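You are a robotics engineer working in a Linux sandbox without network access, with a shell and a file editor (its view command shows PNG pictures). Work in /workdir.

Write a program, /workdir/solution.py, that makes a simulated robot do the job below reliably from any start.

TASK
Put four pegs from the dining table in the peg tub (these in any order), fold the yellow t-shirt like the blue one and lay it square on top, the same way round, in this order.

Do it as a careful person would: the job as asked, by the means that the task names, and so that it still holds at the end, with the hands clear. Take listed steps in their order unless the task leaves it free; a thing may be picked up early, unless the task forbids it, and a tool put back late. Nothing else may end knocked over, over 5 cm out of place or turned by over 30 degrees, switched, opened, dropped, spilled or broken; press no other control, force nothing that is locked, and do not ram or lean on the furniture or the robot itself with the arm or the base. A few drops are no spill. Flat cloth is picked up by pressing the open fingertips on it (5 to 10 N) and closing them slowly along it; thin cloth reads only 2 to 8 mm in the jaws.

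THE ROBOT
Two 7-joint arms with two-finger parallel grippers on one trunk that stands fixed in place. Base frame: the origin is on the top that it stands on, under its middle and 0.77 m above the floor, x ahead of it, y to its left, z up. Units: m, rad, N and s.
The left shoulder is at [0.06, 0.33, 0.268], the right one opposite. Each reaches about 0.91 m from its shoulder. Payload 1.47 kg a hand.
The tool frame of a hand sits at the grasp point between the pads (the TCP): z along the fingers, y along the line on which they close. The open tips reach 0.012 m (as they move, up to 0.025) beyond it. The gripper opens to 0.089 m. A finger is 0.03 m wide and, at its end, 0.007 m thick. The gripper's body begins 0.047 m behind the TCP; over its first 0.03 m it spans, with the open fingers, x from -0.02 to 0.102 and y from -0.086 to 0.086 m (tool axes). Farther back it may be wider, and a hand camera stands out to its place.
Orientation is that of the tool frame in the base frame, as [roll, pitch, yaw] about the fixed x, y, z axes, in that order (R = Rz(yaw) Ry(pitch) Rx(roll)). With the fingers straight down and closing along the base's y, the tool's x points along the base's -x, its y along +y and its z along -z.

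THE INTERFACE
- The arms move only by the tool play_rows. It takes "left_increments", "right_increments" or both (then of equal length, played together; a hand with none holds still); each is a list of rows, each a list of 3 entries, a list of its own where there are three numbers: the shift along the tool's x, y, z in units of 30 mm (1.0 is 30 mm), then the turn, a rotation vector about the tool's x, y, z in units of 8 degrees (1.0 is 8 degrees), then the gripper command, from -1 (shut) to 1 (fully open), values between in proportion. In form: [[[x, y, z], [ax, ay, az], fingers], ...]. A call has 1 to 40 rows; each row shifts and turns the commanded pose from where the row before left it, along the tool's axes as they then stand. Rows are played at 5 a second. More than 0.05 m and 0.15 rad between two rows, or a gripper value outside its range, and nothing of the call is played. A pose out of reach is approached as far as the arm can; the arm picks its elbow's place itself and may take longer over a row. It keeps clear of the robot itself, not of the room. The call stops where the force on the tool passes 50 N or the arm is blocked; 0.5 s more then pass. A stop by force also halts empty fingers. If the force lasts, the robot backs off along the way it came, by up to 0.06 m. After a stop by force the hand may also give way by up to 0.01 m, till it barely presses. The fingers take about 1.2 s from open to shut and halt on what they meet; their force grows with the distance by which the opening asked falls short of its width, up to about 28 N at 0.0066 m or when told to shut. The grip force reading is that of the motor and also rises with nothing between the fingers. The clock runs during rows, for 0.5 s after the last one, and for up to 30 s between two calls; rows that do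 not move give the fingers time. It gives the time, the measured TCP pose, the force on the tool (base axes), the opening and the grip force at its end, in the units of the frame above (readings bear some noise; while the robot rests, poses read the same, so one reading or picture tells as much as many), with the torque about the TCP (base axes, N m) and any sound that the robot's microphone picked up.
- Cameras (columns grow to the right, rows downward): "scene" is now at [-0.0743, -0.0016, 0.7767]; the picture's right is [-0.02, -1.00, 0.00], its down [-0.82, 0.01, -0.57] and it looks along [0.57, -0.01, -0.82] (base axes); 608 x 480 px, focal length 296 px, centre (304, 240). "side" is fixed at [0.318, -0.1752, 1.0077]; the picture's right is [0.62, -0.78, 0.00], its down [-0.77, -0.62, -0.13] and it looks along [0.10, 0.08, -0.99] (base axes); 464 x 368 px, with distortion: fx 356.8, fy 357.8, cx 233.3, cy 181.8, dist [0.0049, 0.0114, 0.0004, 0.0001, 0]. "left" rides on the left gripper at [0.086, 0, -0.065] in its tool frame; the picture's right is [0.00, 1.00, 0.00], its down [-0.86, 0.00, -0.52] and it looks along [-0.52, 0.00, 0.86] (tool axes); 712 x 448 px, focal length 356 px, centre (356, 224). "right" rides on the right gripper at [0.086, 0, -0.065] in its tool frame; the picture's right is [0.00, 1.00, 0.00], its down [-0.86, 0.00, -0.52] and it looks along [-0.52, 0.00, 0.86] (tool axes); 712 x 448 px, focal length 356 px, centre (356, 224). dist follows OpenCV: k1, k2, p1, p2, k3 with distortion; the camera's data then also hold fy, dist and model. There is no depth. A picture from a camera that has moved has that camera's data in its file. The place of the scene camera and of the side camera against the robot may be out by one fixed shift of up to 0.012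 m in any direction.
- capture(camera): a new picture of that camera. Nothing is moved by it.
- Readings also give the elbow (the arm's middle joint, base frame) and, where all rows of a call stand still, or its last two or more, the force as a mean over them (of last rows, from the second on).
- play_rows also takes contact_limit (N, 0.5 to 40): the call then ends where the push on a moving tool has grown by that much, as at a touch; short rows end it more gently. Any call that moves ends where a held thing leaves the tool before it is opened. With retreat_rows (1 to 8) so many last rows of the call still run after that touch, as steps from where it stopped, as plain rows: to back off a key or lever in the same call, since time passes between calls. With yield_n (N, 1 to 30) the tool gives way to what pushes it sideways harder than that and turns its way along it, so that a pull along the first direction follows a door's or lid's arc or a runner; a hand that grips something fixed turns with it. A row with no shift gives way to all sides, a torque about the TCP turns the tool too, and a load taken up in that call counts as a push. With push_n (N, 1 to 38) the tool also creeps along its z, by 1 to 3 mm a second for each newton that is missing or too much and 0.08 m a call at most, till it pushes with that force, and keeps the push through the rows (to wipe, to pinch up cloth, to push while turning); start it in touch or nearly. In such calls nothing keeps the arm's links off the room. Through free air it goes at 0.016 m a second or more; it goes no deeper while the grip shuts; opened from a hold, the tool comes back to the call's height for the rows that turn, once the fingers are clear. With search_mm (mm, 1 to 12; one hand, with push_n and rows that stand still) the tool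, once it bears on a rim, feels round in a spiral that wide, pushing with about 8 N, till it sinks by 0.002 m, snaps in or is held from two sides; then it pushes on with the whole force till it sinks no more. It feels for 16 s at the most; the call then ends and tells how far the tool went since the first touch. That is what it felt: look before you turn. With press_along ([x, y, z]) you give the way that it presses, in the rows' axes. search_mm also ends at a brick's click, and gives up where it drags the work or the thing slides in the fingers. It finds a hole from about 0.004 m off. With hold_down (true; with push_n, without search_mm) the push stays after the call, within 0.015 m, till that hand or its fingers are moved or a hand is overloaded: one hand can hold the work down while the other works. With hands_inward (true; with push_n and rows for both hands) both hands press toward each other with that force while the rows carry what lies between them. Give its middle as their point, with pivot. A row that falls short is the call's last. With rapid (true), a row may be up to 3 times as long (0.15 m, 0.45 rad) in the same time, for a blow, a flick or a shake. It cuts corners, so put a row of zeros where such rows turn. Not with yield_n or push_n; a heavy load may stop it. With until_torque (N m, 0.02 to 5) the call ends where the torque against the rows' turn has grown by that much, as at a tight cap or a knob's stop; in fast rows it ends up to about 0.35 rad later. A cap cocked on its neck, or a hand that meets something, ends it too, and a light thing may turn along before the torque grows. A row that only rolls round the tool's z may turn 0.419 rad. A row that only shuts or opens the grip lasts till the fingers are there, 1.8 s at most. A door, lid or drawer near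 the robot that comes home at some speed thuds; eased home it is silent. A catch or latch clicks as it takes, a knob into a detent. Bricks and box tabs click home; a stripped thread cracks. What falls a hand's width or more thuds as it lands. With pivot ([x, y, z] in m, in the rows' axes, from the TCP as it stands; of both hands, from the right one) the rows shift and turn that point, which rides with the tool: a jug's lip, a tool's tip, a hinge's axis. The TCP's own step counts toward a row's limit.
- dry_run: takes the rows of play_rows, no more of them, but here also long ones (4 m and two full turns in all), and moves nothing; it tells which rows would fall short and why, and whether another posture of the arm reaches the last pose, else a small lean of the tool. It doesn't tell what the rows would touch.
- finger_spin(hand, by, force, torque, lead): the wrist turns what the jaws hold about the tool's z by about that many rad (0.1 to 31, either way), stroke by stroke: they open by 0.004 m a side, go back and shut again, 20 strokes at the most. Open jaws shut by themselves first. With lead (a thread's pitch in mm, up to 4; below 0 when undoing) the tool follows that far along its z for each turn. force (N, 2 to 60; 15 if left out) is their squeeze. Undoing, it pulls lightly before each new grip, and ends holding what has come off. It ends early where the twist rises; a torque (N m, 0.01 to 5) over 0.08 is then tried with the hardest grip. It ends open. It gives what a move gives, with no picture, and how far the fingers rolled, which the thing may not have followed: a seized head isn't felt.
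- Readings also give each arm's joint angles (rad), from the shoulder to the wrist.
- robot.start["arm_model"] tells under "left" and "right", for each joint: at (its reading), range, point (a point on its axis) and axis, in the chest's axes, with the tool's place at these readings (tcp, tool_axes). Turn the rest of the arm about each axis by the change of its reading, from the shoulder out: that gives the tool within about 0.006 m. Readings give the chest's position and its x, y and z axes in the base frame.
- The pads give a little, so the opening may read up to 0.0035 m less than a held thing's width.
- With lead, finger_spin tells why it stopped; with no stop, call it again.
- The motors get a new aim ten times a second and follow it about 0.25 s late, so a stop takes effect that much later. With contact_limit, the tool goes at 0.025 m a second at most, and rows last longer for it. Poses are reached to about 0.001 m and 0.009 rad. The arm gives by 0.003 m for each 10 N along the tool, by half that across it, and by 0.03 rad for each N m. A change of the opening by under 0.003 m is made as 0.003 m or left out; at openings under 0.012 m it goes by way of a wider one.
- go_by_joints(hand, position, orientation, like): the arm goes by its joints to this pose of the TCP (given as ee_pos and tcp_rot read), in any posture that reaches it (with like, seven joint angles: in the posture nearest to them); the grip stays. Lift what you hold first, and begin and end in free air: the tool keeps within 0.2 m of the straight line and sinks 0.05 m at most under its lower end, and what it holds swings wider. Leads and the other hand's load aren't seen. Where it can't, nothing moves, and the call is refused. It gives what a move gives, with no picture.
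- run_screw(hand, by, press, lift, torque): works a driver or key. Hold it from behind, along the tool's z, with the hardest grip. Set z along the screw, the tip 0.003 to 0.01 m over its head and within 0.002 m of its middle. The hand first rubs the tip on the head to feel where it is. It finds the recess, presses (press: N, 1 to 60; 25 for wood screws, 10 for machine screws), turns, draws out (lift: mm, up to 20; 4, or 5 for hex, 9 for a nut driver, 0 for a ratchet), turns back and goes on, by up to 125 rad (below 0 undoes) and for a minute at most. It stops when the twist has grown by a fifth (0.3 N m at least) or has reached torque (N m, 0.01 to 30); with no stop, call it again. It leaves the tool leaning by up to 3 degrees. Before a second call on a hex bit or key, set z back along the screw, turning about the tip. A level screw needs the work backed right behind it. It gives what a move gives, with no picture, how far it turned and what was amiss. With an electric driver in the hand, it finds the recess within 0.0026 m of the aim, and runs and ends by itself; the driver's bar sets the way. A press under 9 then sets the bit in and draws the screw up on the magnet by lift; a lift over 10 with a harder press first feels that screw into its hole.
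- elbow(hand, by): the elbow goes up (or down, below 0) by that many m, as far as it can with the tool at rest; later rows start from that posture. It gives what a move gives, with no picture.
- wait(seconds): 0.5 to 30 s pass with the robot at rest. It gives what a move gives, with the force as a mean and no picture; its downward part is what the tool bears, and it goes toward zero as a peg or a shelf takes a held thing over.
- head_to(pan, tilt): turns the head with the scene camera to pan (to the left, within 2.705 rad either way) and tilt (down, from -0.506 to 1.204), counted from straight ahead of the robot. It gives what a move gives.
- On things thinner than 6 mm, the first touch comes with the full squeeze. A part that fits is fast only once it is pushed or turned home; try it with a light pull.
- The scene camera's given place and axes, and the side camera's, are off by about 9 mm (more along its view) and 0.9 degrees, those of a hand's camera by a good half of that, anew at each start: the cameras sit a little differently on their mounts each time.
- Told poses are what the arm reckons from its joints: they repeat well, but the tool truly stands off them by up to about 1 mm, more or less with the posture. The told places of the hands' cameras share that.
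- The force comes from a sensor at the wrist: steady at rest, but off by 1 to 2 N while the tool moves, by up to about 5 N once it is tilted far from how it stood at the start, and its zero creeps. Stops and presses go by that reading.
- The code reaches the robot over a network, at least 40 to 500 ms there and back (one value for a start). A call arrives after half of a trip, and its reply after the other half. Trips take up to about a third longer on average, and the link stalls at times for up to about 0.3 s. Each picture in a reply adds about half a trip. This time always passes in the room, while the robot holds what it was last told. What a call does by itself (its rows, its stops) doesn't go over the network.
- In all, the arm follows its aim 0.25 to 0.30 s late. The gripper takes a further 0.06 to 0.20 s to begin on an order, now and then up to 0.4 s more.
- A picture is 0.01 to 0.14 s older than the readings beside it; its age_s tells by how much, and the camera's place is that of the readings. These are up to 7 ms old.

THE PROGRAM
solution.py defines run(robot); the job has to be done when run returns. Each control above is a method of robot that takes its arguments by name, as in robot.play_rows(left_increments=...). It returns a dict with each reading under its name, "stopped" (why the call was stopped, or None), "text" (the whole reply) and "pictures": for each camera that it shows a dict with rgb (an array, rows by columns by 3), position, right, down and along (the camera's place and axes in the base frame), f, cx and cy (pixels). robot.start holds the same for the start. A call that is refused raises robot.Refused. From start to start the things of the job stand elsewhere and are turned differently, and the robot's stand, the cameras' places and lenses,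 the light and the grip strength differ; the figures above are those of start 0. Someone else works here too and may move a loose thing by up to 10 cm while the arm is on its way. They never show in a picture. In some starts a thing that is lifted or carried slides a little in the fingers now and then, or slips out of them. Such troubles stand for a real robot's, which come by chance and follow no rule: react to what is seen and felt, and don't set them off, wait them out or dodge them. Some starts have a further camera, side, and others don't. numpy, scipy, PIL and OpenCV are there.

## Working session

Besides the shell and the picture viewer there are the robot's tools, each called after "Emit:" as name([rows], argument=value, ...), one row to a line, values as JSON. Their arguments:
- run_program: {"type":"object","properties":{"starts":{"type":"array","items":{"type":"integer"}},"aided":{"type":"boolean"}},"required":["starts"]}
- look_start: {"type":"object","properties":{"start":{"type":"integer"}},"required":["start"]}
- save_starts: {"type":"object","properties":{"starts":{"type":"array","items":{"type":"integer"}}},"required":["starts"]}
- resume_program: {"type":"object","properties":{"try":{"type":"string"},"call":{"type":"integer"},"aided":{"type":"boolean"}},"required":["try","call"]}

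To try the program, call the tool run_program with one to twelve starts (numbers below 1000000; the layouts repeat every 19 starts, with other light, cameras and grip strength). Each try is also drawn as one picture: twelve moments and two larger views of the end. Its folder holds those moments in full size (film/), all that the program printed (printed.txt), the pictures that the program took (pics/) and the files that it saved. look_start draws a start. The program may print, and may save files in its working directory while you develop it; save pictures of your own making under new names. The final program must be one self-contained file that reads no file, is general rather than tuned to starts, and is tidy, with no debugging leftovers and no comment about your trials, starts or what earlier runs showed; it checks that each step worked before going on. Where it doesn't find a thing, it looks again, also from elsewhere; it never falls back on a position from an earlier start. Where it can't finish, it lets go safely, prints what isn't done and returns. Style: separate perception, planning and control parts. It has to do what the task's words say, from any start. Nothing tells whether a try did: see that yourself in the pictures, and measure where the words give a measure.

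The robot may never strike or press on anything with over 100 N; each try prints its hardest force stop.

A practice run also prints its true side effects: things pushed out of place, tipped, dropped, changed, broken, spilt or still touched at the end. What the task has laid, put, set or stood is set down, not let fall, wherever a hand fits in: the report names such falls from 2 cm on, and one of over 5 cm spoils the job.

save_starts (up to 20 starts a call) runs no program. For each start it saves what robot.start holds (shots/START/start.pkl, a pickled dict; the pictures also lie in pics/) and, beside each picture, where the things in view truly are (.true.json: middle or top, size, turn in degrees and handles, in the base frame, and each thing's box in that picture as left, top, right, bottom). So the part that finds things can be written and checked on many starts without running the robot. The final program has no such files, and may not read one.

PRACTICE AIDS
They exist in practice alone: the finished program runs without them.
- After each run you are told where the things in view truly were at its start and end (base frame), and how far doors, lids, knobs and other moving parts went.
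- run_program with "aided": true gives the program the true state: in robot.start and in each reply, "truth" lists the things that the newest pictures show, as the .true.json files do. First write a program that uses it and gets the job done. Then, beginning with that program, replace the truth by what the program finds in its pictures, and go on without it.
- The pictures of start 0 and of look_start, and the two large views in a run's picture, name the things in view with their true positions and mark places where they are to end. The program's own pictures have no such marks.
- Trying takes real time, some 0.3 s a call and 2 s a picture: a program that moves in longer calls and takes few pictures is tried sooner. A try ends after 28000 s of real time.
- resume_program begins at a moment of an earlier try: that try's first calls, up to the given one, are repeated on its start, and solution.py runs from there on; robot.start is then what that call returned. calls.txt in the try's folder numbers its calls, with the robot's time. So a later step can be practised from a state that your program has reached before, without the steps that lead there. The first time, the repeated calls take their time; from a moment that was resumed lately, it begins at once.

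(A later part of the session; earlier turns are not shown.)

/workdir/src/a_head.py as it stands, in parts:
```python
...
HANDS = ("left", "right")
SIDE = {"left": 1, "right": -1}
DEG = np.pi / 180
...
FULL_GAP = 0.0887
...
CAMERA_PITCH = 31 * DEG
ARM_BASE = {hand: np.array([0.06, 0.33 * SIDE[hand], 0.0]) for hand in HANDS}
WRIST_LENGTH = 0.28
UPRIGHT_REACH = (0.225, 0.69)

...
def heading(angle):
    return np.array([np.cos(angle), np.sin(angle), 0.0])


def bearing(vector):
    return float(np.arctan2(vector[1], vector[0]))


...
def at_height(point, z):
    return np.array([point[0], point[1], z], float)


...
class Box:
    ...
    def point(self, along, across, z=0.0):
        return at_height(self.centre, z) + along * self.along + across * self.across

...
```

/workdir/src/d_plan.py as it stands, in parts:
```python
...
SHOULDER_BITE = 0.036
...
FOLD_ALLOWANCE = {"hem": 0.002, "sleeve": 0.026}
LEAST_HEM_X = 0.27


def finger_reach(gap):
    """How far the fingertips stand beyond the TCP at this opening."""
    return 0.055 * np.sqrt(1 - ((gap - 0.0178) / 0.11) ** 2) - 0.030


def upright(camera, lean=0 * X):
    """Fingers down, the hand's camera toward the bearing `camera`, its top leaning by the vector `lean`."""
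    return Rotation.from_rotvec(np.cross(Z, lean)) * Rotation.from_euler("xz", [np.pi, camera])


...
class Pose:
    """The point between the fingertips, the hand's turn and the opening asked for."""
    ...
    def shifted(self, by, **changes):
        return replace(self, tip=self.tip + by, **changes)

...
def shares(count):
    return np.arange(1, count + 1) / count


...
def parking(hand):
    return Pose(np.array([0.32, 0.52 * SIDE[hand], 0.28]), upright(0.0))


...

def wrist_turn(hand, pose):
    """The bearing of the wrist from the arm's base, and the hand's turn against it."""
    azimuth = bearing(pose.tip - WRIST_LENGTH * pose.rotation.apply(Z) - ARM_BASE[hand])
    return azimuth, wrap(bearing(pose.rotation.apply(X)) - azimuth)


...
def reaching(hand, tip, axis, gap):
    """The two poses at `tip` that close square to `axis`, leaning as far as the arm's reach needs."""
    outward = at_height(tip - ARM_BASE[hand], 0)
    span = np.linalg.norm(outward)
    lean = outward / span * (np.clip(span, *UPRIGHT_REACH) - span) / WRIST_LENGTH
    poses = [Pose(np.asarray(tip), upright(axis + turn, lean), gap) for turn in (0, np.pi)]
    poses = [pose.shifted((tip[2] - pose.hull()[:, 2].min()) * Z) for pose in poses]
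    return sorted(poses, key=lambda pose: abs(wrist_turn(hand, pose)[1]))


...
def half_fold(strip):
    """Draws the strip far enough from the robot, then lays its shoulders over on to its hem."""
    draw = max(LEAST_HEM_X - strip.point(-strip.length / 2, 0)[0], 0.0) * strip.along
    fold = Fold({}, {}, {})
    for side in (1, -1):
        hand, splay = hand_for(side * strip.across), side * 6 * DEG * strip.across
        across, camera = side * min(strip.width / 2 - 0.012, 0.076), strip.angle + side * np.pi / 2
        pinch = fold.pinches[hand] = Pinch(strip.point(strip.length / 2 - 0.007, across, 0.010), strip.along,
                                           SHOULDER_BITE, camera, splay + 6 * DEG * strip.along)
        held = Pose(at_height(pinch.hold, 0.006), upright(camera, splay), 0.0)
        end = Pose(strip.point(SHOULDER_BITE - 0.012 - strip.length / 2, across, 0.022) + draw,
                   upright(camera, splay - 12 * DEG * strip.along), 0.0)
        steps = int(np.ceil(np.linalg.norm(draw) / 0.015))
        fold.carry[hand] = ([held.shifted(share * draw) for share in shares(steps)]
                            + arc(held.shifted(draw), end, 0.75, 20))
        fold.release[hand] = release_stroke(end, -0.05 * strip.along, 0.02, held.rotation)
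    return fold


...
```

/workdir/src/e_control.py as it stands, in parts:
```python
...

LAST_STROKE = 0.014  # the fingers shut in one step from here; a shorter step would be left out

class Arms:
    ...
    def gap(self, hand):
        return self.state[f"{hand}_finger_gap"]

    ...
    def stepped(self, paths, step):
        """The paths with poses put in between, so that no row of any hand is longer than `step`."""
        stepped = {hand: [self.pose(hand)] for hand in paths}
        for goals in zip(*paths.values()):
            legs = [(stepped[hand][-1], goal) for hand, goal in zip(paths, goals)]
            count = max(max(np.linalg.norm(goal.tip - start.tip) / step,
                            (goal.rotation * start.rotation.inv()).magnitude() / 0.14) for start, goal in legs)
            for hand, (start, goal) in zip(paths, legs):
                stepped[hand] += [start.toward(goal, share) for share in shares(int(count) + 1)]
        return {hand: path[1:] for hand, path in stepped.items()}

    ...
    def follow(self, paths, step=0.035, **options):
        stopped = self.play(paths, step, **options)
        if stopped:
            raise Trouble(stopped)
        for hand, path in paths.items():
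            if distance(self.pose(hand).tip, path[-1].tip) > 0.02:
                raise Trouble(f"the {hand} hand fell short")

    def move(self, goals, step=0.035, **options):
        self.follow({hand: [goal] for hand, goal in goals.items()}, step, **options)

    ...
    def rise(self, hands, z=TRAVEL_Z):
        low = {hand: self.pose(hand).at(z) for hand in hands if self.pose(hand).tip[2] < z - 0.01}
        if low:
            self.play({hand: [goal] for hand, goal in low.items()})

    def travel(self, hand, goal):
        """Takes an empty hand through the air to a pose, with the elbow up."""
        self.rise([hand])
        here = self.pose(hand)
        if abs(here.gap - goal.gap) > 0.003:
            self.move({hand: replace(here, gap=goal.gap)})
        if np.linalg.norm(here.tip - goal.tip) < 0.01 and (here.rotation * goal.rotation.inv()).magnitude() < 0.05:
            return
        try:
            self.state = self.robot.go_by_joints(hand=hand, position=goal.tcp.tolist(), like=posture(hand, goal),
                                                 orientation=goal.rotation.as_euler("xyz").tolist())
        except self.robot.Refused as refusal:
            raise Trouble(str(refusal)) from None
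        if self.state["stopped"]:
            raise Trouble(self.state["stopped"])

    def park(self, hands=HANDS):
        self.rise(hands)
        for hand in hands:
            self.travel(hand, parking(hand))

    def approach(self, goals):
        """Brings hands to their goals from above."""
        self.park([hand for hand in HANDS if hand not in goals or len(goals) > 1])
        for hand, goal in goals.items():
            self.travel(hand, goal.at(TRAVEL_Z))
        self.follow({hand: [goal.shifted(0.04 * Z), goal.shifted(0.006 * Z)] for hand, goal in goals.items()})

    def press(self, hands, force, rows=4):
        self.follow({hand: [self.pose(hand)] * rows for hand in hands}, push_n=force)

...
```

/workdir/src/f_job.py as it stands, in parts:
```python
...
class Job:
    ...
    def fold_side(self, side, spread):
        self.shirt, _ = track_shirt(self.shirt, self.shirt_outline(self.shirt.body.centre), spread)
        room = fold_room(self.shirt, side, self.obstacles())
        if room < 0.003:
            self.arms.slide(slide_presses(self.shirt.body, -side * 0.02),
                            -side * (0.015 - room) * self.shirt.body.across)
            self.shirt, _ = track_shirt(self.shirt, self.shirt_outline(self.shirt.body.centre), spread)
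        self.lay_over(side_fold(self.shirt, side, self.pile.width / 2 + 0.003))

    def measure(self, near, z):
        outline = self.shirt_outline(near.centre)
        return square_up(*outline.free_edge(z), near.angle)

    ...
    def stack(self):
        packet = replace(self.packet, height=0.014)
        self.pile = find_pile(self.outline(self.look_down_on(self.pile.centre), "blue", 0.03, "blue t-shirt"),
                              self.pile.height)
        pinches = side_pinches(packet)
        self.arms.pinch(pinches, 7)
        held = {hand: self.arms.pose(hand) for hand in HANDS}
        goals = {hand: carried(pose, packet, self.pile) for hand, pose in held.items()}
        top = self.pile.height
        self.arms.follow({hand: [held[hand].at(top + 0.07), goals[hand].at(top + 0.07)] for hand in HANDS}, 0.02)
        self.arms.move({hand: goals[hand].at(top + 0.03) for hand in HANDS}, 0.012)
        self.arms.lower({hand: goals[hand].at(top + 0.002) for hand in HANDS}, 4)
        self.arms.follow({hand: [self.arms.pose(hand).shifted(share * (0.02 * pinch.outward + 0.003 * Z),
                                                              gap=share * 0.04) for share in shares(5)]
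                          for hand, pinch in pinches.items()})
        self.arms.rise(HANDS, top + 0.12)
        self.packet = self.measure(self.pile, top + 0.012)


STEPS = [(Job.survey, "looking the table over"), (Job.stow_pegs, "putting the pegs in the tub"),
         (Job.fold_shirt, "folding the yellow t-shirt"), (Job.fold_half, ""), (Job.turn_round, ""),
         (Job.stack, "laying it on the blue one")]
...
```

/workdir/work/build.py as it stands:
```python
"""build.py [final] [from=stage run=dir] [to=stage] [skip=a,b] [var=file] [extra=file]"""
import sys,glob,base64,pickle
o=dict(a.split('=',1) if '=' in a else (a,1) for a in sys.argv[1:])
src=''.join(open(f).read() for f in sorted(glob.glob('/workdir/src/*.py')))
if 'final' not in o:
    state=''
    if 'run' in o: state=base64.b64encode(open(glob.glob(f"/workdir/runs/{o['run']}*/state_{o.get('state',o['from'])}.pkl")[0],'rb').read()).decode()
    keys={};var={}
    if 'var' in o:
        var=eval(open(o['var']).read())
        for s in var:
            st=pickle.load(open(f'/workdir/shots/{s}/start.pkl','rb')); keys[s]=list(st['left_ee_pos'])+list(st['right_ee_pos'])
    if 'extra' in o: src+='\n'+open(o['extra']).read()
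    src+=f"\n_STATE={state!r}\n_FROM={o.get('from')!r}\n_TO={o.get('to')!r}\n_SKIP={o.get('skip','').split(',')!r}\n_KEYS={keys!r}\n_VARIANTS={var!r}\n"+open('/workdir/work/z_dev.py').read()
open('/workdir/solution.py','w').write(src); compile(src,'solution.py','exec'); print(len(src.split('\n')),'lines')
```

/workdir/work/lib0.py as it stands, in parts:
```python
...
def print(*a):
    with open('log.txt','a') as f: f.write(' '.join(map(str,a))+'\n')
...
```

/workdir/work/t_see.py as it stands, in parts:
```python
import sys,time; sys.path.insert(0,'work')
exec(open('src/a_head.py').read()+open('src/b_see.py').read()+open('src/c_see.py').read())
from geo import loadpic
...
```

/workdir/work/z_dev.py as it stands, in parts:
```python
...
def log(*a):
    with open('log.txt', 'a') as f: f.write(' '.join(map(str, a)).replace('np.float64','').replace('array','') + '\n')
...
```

View /workdir/work/m1.png

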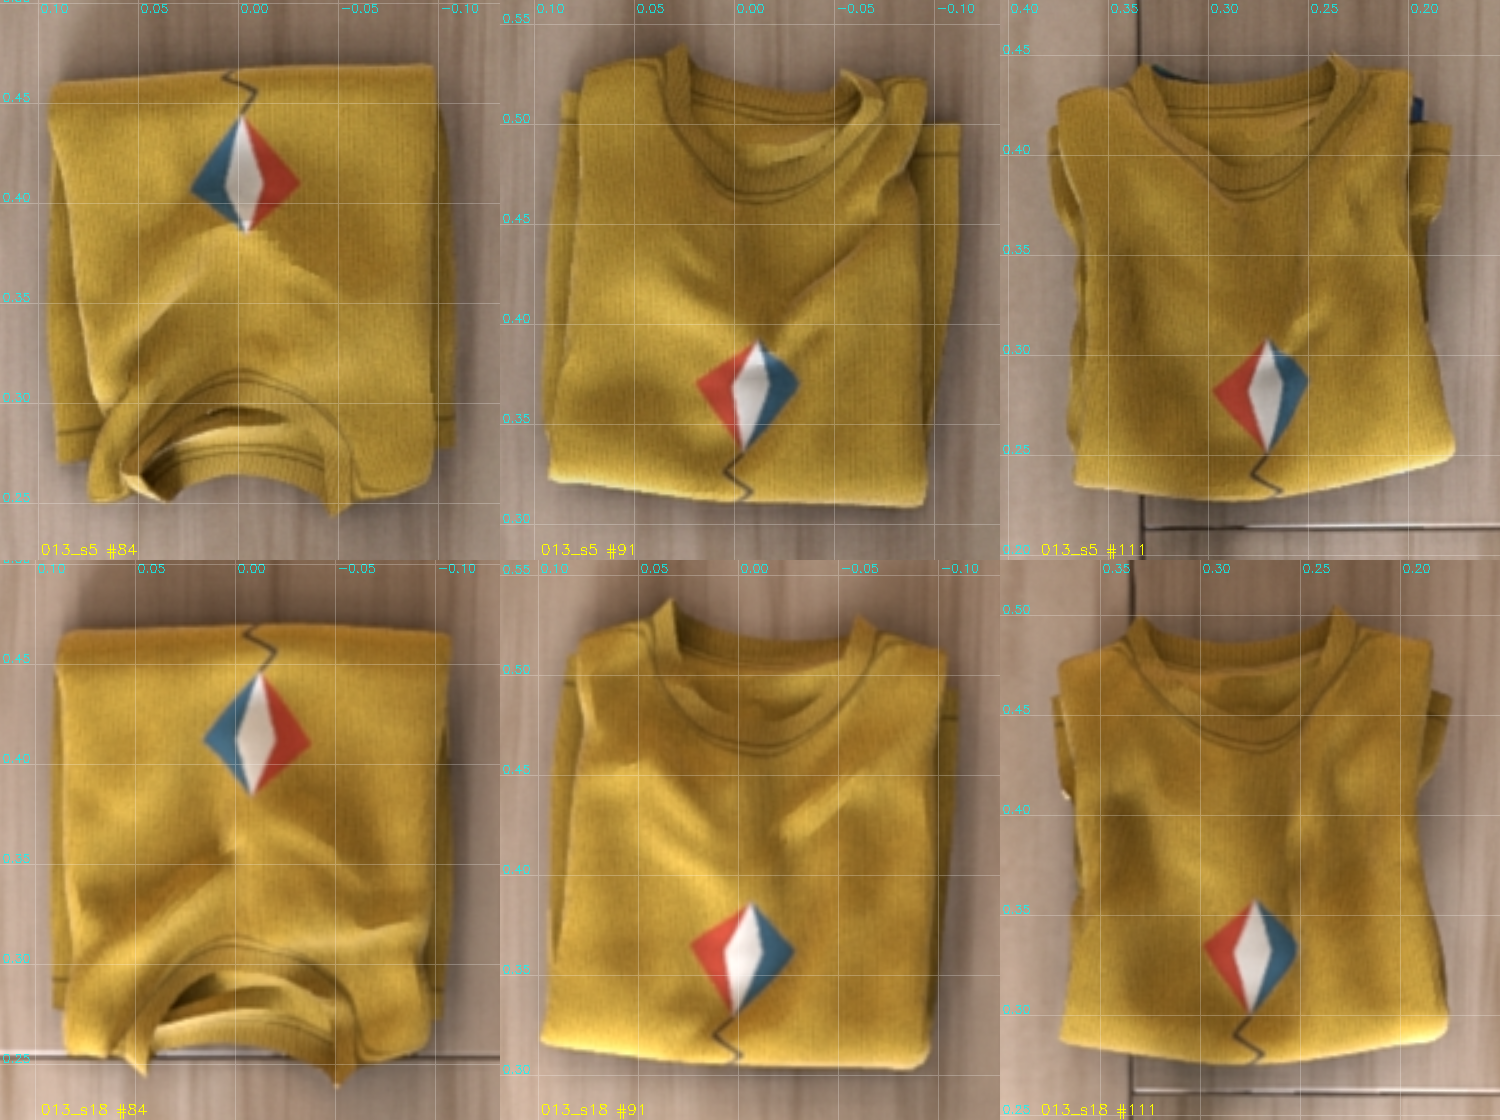

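View /workdir/runs/013_start18/film.png

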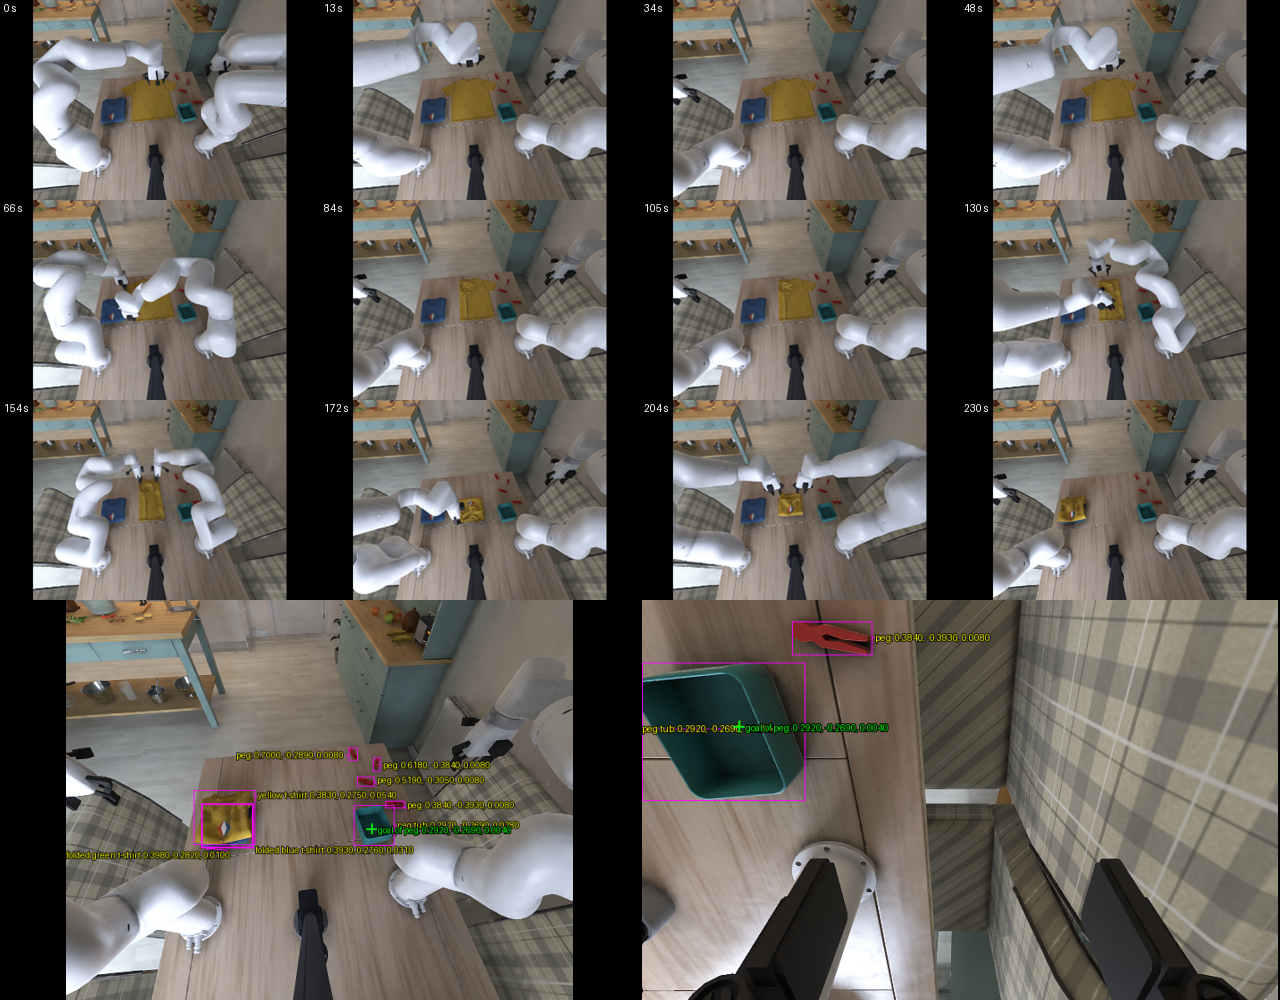

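```bash
cd /workdir && cat > work/x2.py <<'E'
def grip_test(job):
    A=job.arms; r=job.robot
    A.park()
    home={h:parking(h) for h in HANDS}
    def g(x): return 2*x/FULL_GAP-1
    def call(gaps,shift=0.0,**kw):
        rows=[[[0,shift,0],[0,0,0],g(x)] for x in gaps]
        A.state=r.play_rows(left_increments=rows,right_increments=rows,**kw)
    def rep(): return [(A.gap(h),A.state[h+'_grip_force']) for h in HANDS]
    tests={
     'A push ramp':lambda:(call([0.025,0.02,0.014,0,0,0],0.1,push_n=6),),
     'B push to .014, then one push row':lambda:(call([0.025,0.02,0.014],0.1,push_n=6),call([0],0,push_n=6)),
     'C push to .014, then plain row with shift':lambda:(call([0.025,0.02,0.014],0.1,push_n=6),call([0,0,0],0.1)),
     'D push to .012, plain only-grip':lambda:(call([0.025,0.02,0.012],0.1,push_n=6),call([0])),
     'E push, last row only grip':lambda:(setattr(A,'state',r.play_rows(**{h+'_increments':[[[0,0.1,0],[0,0,0],g(x)] for x in (0.025,0.02,0.012)]+[[[0,0,0],[0,0,0],-1]] for h in HANDS},push_n=6)),),
     'F ramp then again':lambda:(call([0.025,0.02,0.014,0,0,0],0.1,push_n=6),log('GG   mid',rep()),call([0])),
    }
    for name,f in tests.items():
        out=[]
        for k in range(5):
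            call([0.03+0.002*k]); f(); out+=rep()
            A.asked={h:0 for h in HANDS}
            A.move({h:replace(home[h],gap=0.03) for h in HANDS})
        log('GG',name,out)
STEPS[:]=[(grip_test,'')]
E
python3 work/build.py extra=work/x2.py
```

```text
1206 lines
```

Emit:
run_program(starts=[0,5], aided=true)

```text
start 0: the program ran to its end; ended at 147 s after 114 calls; force stops 0; side effects: none; picture: runs/014_start0/film.png
truly, at the start (base frame, m): peg middle [0.68, -0.358, 0.008], turned 27.0 degrees; line tub top [0.329, -0.211, 0.004], turned 96.0 degrees; peg middle [0.564, -0.305, 0.008], turned -77.0 degrees; peg middle [0.684, -0.21, 0.008], turned -173.0 degrees; peg middle [0.371, -0.33, 0.008], turned 70.0 degrees; yellow t-shirt middle [0.507, 0.03, 0.002], its own corners (two of the hem, then the upper outer ends) [[0.276, -0.136, 0.002], [0.275, 0.197, 0.002], [0.622, 0.283, 0.003], [0.622, -0.222, 0.003]], the middle of its top edge [0.71, 0.03, 0.002], 100% lying open; peg tub middle [0.329, -0.211, 0.028], turned 96.0 degrees; folded blue t-shirt middle [0.4, 0.335, 0.031], turned -89.0 degrees; folded green t-shirt middle [0.406, 0.341, 0.01], turned -92.0 degrees
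truly, at the end (base frame, m): peg middle [0.68, -0.358, 0.008], turned 27.0 degrees; line tub top [0.329, -0.211, 0.004], turned 96.0 degrees; peg middle [0.564, -0.305, 0.008], turned -77.0 degrees; peg middle [0.684, -0.21, 0.008], turned -173.0 degrees; peg middle [0.371, -0.33, 0.008], turned 70.0 degrees; yellow t-shirt middle [0.507, 0.03, 0.002], its own corners (two of the hem, then the upper outer ends) [[0.276, -0.136, 0.002], [0.275, 0.197, 0.002], [0.622, 0.283, 0.003], [0.622, -0.222, 0.003]], the middle of its top edge [0.71, 0.03, 0.002], 100% lying open; folded blue t-shirt middle [0.4, 0.335, 0.031], turned -89.0 degrees; folded green t-shirt middle [0.406, 0.341, 0.01], turned -92.0 degrees; peg tub middle [0.329, -0.211, 0.028], turned 96.0 degrees

start 5: the program ran to its end; ended at 183 s after 114 calls; force stops 0; side effects: none; picture: runs/014_start5/film.png
truly, at the start (base frame, m): peg middle [0.565, -0.303, 0.008], turned -3.0 degrees; line tub top [0.266, -0.263, 0.004], turned 91.0 degrees; peg middle [0.649, -0.225, 0.008], turned 76.0 degrees; peg middle [0.488, -0.381, 0.008], turned 154.0 degrees; peg middle [0.39, -0.282, 0.008], turned 46.0 degrees; yellow t-shirt middle [0.457, -0.02, 0.002], its own corners (two of the hem, then the upper outer ends) [[0.226, -0.187, 0.002], [0.226, 0.146, 0.002], [0.572, 0.232, 0.003], [0.572, -0.272, 0.003]], the middle of its top edge [0.66, -0.02, 0.002], 100% lying open; peg tub middle [0.266, -0.263, 0.028], turned 91.0 degrees; folded blue t-shirt middle [0.343, 0.275, 0.031], turned -89.0 degrees; folded green t-shirt middle [0.348, 0.282, 0.01], turned -91.0 degrees
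truly, at the end (base frame, m): peg middle [0.565, -0.303, 0.008], turned -3.0 degrees; line tub top [0.266, -0.263, 0.004], turned 91.0 degrees; peg middle [0.649, -0.225, 0.008], turned 76.0 degrees; peg middle [0.488, -0.381, 0.008], turned 154.0 degrees; peg middle [0.39, -0.282, 0.008], turned 46.0 degrees; yellow t-shirt middle [0.457, -0.02, 0.002], its own corners (two of the hem, then the upper outer ends) [[0.226, -0.187, 0.002], [0.226, 0.146, 0.002], [0.572, 0.232, 0.003], [0.572, -0.272, 0.003]], the middle of its top edge [0.66, -0.02, 0.002], 100% lying open; folded blue t-shirt middle [0.343, 0.275, 0.031], turned -89.0 degrees; folded green t-shirt middle [0.348, 0.282, 0.01], turned -91.0 degrees; peg tub middle [0.266, -0.263, 0.028], turned 91.0 degrees
```

```bash
cd /workdir && grep -hE "GG|Error" runs/014*/log.txt | cut -c1-220
```

```text
GG A push ramp [(0.0, 22.0), (0.0, 23.3), (0.0, 22.6), (0.0, 20.8), (0.0, 21.4), (0.0, 22.6), (0.0, 22.5), (0.0, 21.5), (0.0, 20.9), (0.0, 22.2)]
GG B push to .014, then one push row [(0.0, 22.1), (0.0, 22.9), (0.0, 20.3), (0.0, 22.4), (0.0, 22.2), (0.0, 21.0), (0.0, 22.8), (0.0, 23.0), (0.0, 22.4), (0.0, 20.5)]
GG C push to .014, then plain row with shift [(0.0, 21.1), (0.0, 21.4), (0.0, 20.3), (0.0, 22.9), (0.0, 23.0), (0.0, 23.4), (0.0, 22.7), (0.0, 22.1), (0.0, 23.2), (0.0, 22.1)]
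GG D push to .012, plain only-grip [(0.0, 23.0), (0.0, 22.8), (0.0, 23.0), (0.0, 22.8), (0.0, 23.2), (0.0, 22.4), (0.0, 21.5), (0.0, 22.6), (0.0, 20.4), (0.0, 23.0)]
GG E push, last row only grip [(0.0, 23.1), (0.0, 22.5), (0.0, 22.2), (0.0, 23.1), (0.0, 22.7), (0.0, 22.9), (0.0, 21.1), (0.0, 23.0), (0.0, 22.6), (0.0, 20.6)]
GG   mid [(0.0, 22.6), (0.0, 22.6)]
GG   mid [(0.0, 22.9), (0.0, 22.2)]
GG   mid [(0.0, 22.6), (0.0, 23.1)]
GG   mid [(0.0, 22.9), (0.0, 22.5)]
GG   mid [(0.0, 21.4), (0.0, 22.6)]
GG F ramp then again [(0.0, 22.3), (0.0, 22.8), (0.0, 22.3), (0.0, 23.1), (0.0, 23.0), (0.0, 22.9), (0.0, 22.6), (0.0, 21.8), (0.0, 21.4), (0.0, 22.5)]
GG A push ramp [(0.0, 22.1), (0.0, 22.9), (0.0, 22.6), (0.0, 22.6), (0.0, 23.2), (0.0, 22.6), (0.0, 20.8), (0.0, 20.3), (0.0, 20.8), (0.0, 20.3)]
GG B push to .014, then one push row [(0.0, 22.3), (0.0, 20.8), (0.0, 20.8), (0.0, 20.9), (0.0, 22.7), (0.0, 22.2), (0.0, 22.0), (0.0, 23.0), (0.0, 22.6), (0.0, 23.2)]
GG C push to .014, then plain row with shift [(0.0, 20.9), (0.0, 21.4), (0.0, 22.5), (0.0, 22.2), (0.0, 22.7), (0.0, 20.4), (0.0, 21.9), (0.0, 20.1), (0.0, 23.2), (0.0, 21.2)]
GG D push to .012, plain only-grip [(0.0, 22.5), (0.0, 22.1), (0.0, 20.6), (0.0, 23.1), (0.0, 22.6), (0.0, 23.1), (0.0, 21.3), (0.0, 22.8), (0.0, 22.6), (0.0, 22.7)]
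GG E push, last row only grip [(0.0, 23.2), (0.0, 23.0), (0.0, 22.9), (0.0, 20.8), (0.0, 23.0), (0.0, 23.0), (0.0, 23.2), (0.0, 22.0), (0.0, 20.4), (0.0, 22.2)]
GG   mid [(0.0, 22.6), (0.0, 22.5)]
GG   mid [(0.0, 22.5), (0.0, 22.6)]
GG   mid [(0.0, 23.1), (0.0, 22.7)]
GG   mid [(0.0, 21.1), (0.0, 21.7)]
GG   mid [(0.0, 22.8), (0.0, 22.8)]
GG F ramp then again [(0.0, 22.7), (0.0, 22.5), (0.0, 22.6), (0.0, 22.6), (0.0, 22.7), (0.0, 22.8), (0.0, 20.6), (0.0, 20.7), (0.0, 22.2), (0.0, 22.1)]
```

```bash
cd /workdir && cat > work/ed.py <<'E'
def sub(f,a,b):
    f='/workdir/'+f; s=open(f).read(); assert a in s,(f,a); open(f,'w').write(s.replace(a,b))
E
python3 - <<'E'
import sys; sys.path.insert(0,'/workdir/work'); from ed import sub
sub('src/a_head.py','ARM_BASE = {hand: np.array([0.06, 0.33 * SIDE[hand], 0.0]) for hand in HANDS}','SHOULDER = {hand: np.array([0.06, 0.33 * SIDE[hand], 0.268]) for hand in HANDS}')
sub('src/a_head.py','UPRIGHT_REACH = (0.225, 0.69)','WRIST_REACH = (0.23, 0.708)')
sub('src/d_plan.py','''def wrist_turn(hand, pose):
    """The bearing of the wrist from the arm's base, and the hand's turn against it."""
    azimuth = bearing(pose.tip - WRIST_LENGTH * pose.rotation.apply(Z) - ARM_BASE[hand])
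''','''def wrist(hand, pose):
    """The wrist's place as seen from the shoulder."""
    return pose.tip - WRIST_LENGTH * pose.rotation.apply(Z) - SHOULDER[hand]


def within_reach(hand, pose):
    """The pose, leaned about its fingertips as far as the arm's reach needs."""
    for _ in range(3):
        span = np.linalg.norm(wrist(hand, pose))
        lean = heading(bearing(wrist(hand, pose))) * (np.clip(span, *WRIST_REACH) - span) / WRIST_LENGTH
        pose = replace(pose, rotation=Rotation.from_rotvec(np.cross(Z, lean)) * pose.rotation)
    return pose


def wrist_turn(hand, pose):
    """The bearing of the wrist from the shoulder, and the hand's turn against it."""
    azimuth = bearing(wrist(hand, pose))
''')
sub('src/d_plan.py','''    """The two poses at `tip` that close square to `axis`, leaning as far as the arm's reach needs."""
    outward = at_height(tip - ARM_BASE[hand], 0)
    span = np.linalg.norm(outward)
    lean = outward / span * (np.clip(span, *UPRIGHT_REACH) - span) / WRIST_LENGTH
    poses = [Pose(np.asarray(tip), upright(axis + turn, lean), gap) for turn in (0, np.pi)]
''','''    """The two poses that close square to `axis` and reach down to `tip`, the less twisted first."""
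    poses = [within_reach(hand, Pose(tip, upright(axis + turn), gap)) for turn in (0, np.pi)]
''')
sub('src/e_control.py','''        stepped = {hand: [self.pose(hand)] for hand in paths}
        for goals in zip(*paths.values()):
            legs = [(stepped[hand][-1], goal) for hand, goal in zip(paths, goals)]''','''        stepped = {hand: [self.pose(hand)] for hand in paths}
        for goals in zip(*paths.values()):
            legs = [(stepped[hand][-1], within_reach(hand, goal)) for hand, goal in zip(paths, goals)]''')
sub('src/e_control.py','''        here = self.pose(hand)
        if abs(''','''        here, goal = self.pose(hand), within_reach(hand, goal)
        if abs(''')
sub('src/e_control.py','LAST_STROKE = 0.014  # the fingers shut in one step from here; a shorter step would be left out','LAST_STROKE = 0.014  # the fingers shut in one step from here, as a short last step may be left out')
sub('src/f_job.py','self.pile.width / 2 + 0.003','self.pile.width / 2 - 0.003')
sub('src/d_plan.py','''        end = Pose(strip.point(SHOULDER_BITE - 0.012 - strip.length / 2, across, 0.022) + draw,''','''        end = Pose(strip.point(SHOULDER_BITE + LAND - strip.length / 2, across + side * SPREAD, 0.022) + draw,''')
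sub('src/d_plan.py','LEAST_HEM_X = 0.27','LEAST_HEM_X = 0.27\nLAND = 0.008\nSPREAD = 0.003\nSTROKE_PUSH = 0\nSTROKE_DZ = 0.0\nPULL = 0.0\nEXTRA = 0')
sub('src/f_job.py','''        self.arms.follow({hand: [self.arms.pose(hand).shifted(share * (0.02 * pinch.outward + 0.003 * Z),
                                                              gap=share * 0.04) for share in shares(5)]
                          for hand, pinch in pinches.items()})
        self.arms.rise(HANDS, top + 0.12)
''','''        out = {hand: SIDE[hand] * self.pile.across for hand in HANDS}
        self.arms.follow({hand: [self.arms.pose(hand).shifted(PULL * out[hand])] + [self.arms.pose(hand).shifted((PULL + 0.01) * out[hand] + STROKE_DZ * Z, gap=0.02)] * 2 for hand in HANDS})
        self.arms.move({hand: self.arms.pose(hand).shifted(0.05 * out[hand]) for hand in HANDS}, 0.008, **(dict(push_n=STROKE_PUSH) if STROKE_PUSH else {}))
        self.arms.rise(HANDS, top + 0.12)
        if EXTRA:
            self.measure(self.pile, top + 0.012)
            for along in (0.06, -0.06):
                poses = {hand: Pose(self.pile.point(along, SIDE[hand] * 0.05, top + 0.02), upright(self.pile.angle, 14 * DEG * out[hand]), 0.0) for hand in HANDS}
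                if along > 0: self.arms.approach(poses)
                else: self.arms.follow({hand: [poses[hand].shifted(0.04 * Z), poses[hand].shifted(0.006 * Z)] for hand in HANDS})
                self.arms.press(HANDS, EXTRA, 4)
                self.arms.move({hand: self.arms.pose(hand).shifted(0.045 * out[hand]) for hand in HANDS}, 0.008, push_n=EXTRA)
                self.arms.rise(HANDS, top + 0.06)
            self.arms.rise(HANDS, top + 0.12)
''')
E
cat > work/var.py <<'E'
{0:'PULL=0',
 2:'STROKE_PUSH=2',
 3:'PACKET_BITE=0.024; SPREAD=0.006',
 6:'PACKET_BITE=0.024; STROKE_PUSH=2; SPREAD=0.0',
 7:'PULL=0.005; LAND=0.014',
 9:'EXTRA=2; SPREAD=0.006',
 10:'STROKE_DZ=-0.004; LAND=0.014',
 11:'PACKET_BITE=0.018; STROKE_PUSH=1.5',
 12:'PACKET_BITE=0.028; PULL=0.004; STROKE_PUSH=3; SHOULDER_BITE=0.03; LAND=0.01',
 13:'PACKET_BITE=0.024; EXTRA=1.5; SHOULDER_BITE=0.044',
 16:'PACKET_BITE=0.045; STROKE_PUSH=2',
 17:'PACKET_BITE=0.028; STROKE_DZ=0.003',
}
E
python3 - <<'E'
import json
for s in range(19):
    T=json.load(open(f'/workdir/shots/{s}/pics/000_scene.true.json'))['things']
    print(s,[t['own_corners'][0][:2] for t in T if 'yellow' in t['name']],[t['centre'][:2] for t in T if t['name']=='peg tub'],[t['centre'][:2] for t in T if t['name']=='peg' and t['centre'][1]>-0.24])
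E
python3 work/build.py skip=stow_pegs var=work/var.py
```

```text
0 [[0.276, -0.136]] [[0.329, -0.211]] [[0.684, -0.21]]
1 [[0.176, -0.187]] [[0.227, -0.268]] [[0.132, -0.168]]
2 [[0.226, -0.136]] [[0.336, -0.207]] []
3 [[0.226, -0.136]] [[0.354, -0.204]] []
4 [[0.226, -0.137]] [[0.223, -0.213]] [[0.128, -0.001]]
5 [[0.226, -0.187]] [[0.266, -0.263]] [[0.649, -0.225]]
6 [[0.226, -0.136]] [[0.291, -0.211]] [[0.404, -0.235]]
7 [[0.276, -0.186]] [[0.419, -0.264]] [[0.224, -0.116]]
8 [[0.226, -0.137]] [[0.318, -0.213]] [[0.125, -0.063]]
9 [[0.226, -0.137]] [[0.305, -0.203]] [[0.159, -0.089]]
10 [[0.226, -0.136]] [[0.339, -0.214]] []
11 [[0.226, -0.137]] [[0.369, -0.206]] []
12 [[0.226, -0.137]] [[0.317, -0.219]] []
13 [[0.176, -0.187]] [[0.259, -0.267]] []
14 [[0.226, -0.136]] [[0.219, -0.21]] [[0.422, -0.195]]
15 [[0.276, -0.137]] [[0.402, -0.213]] [[0.272, -0.227]]
16 [[0.226, -0.136]] [[0.58, -0.319]] [[0.431, -0.212]]
17 [[0.276, -0.187]] [[0.44, -0.253]] [[0.213, -0.086]]
18 [[0.276, -0.186]] [[0.291, -0.269]] []
1207 lines
```

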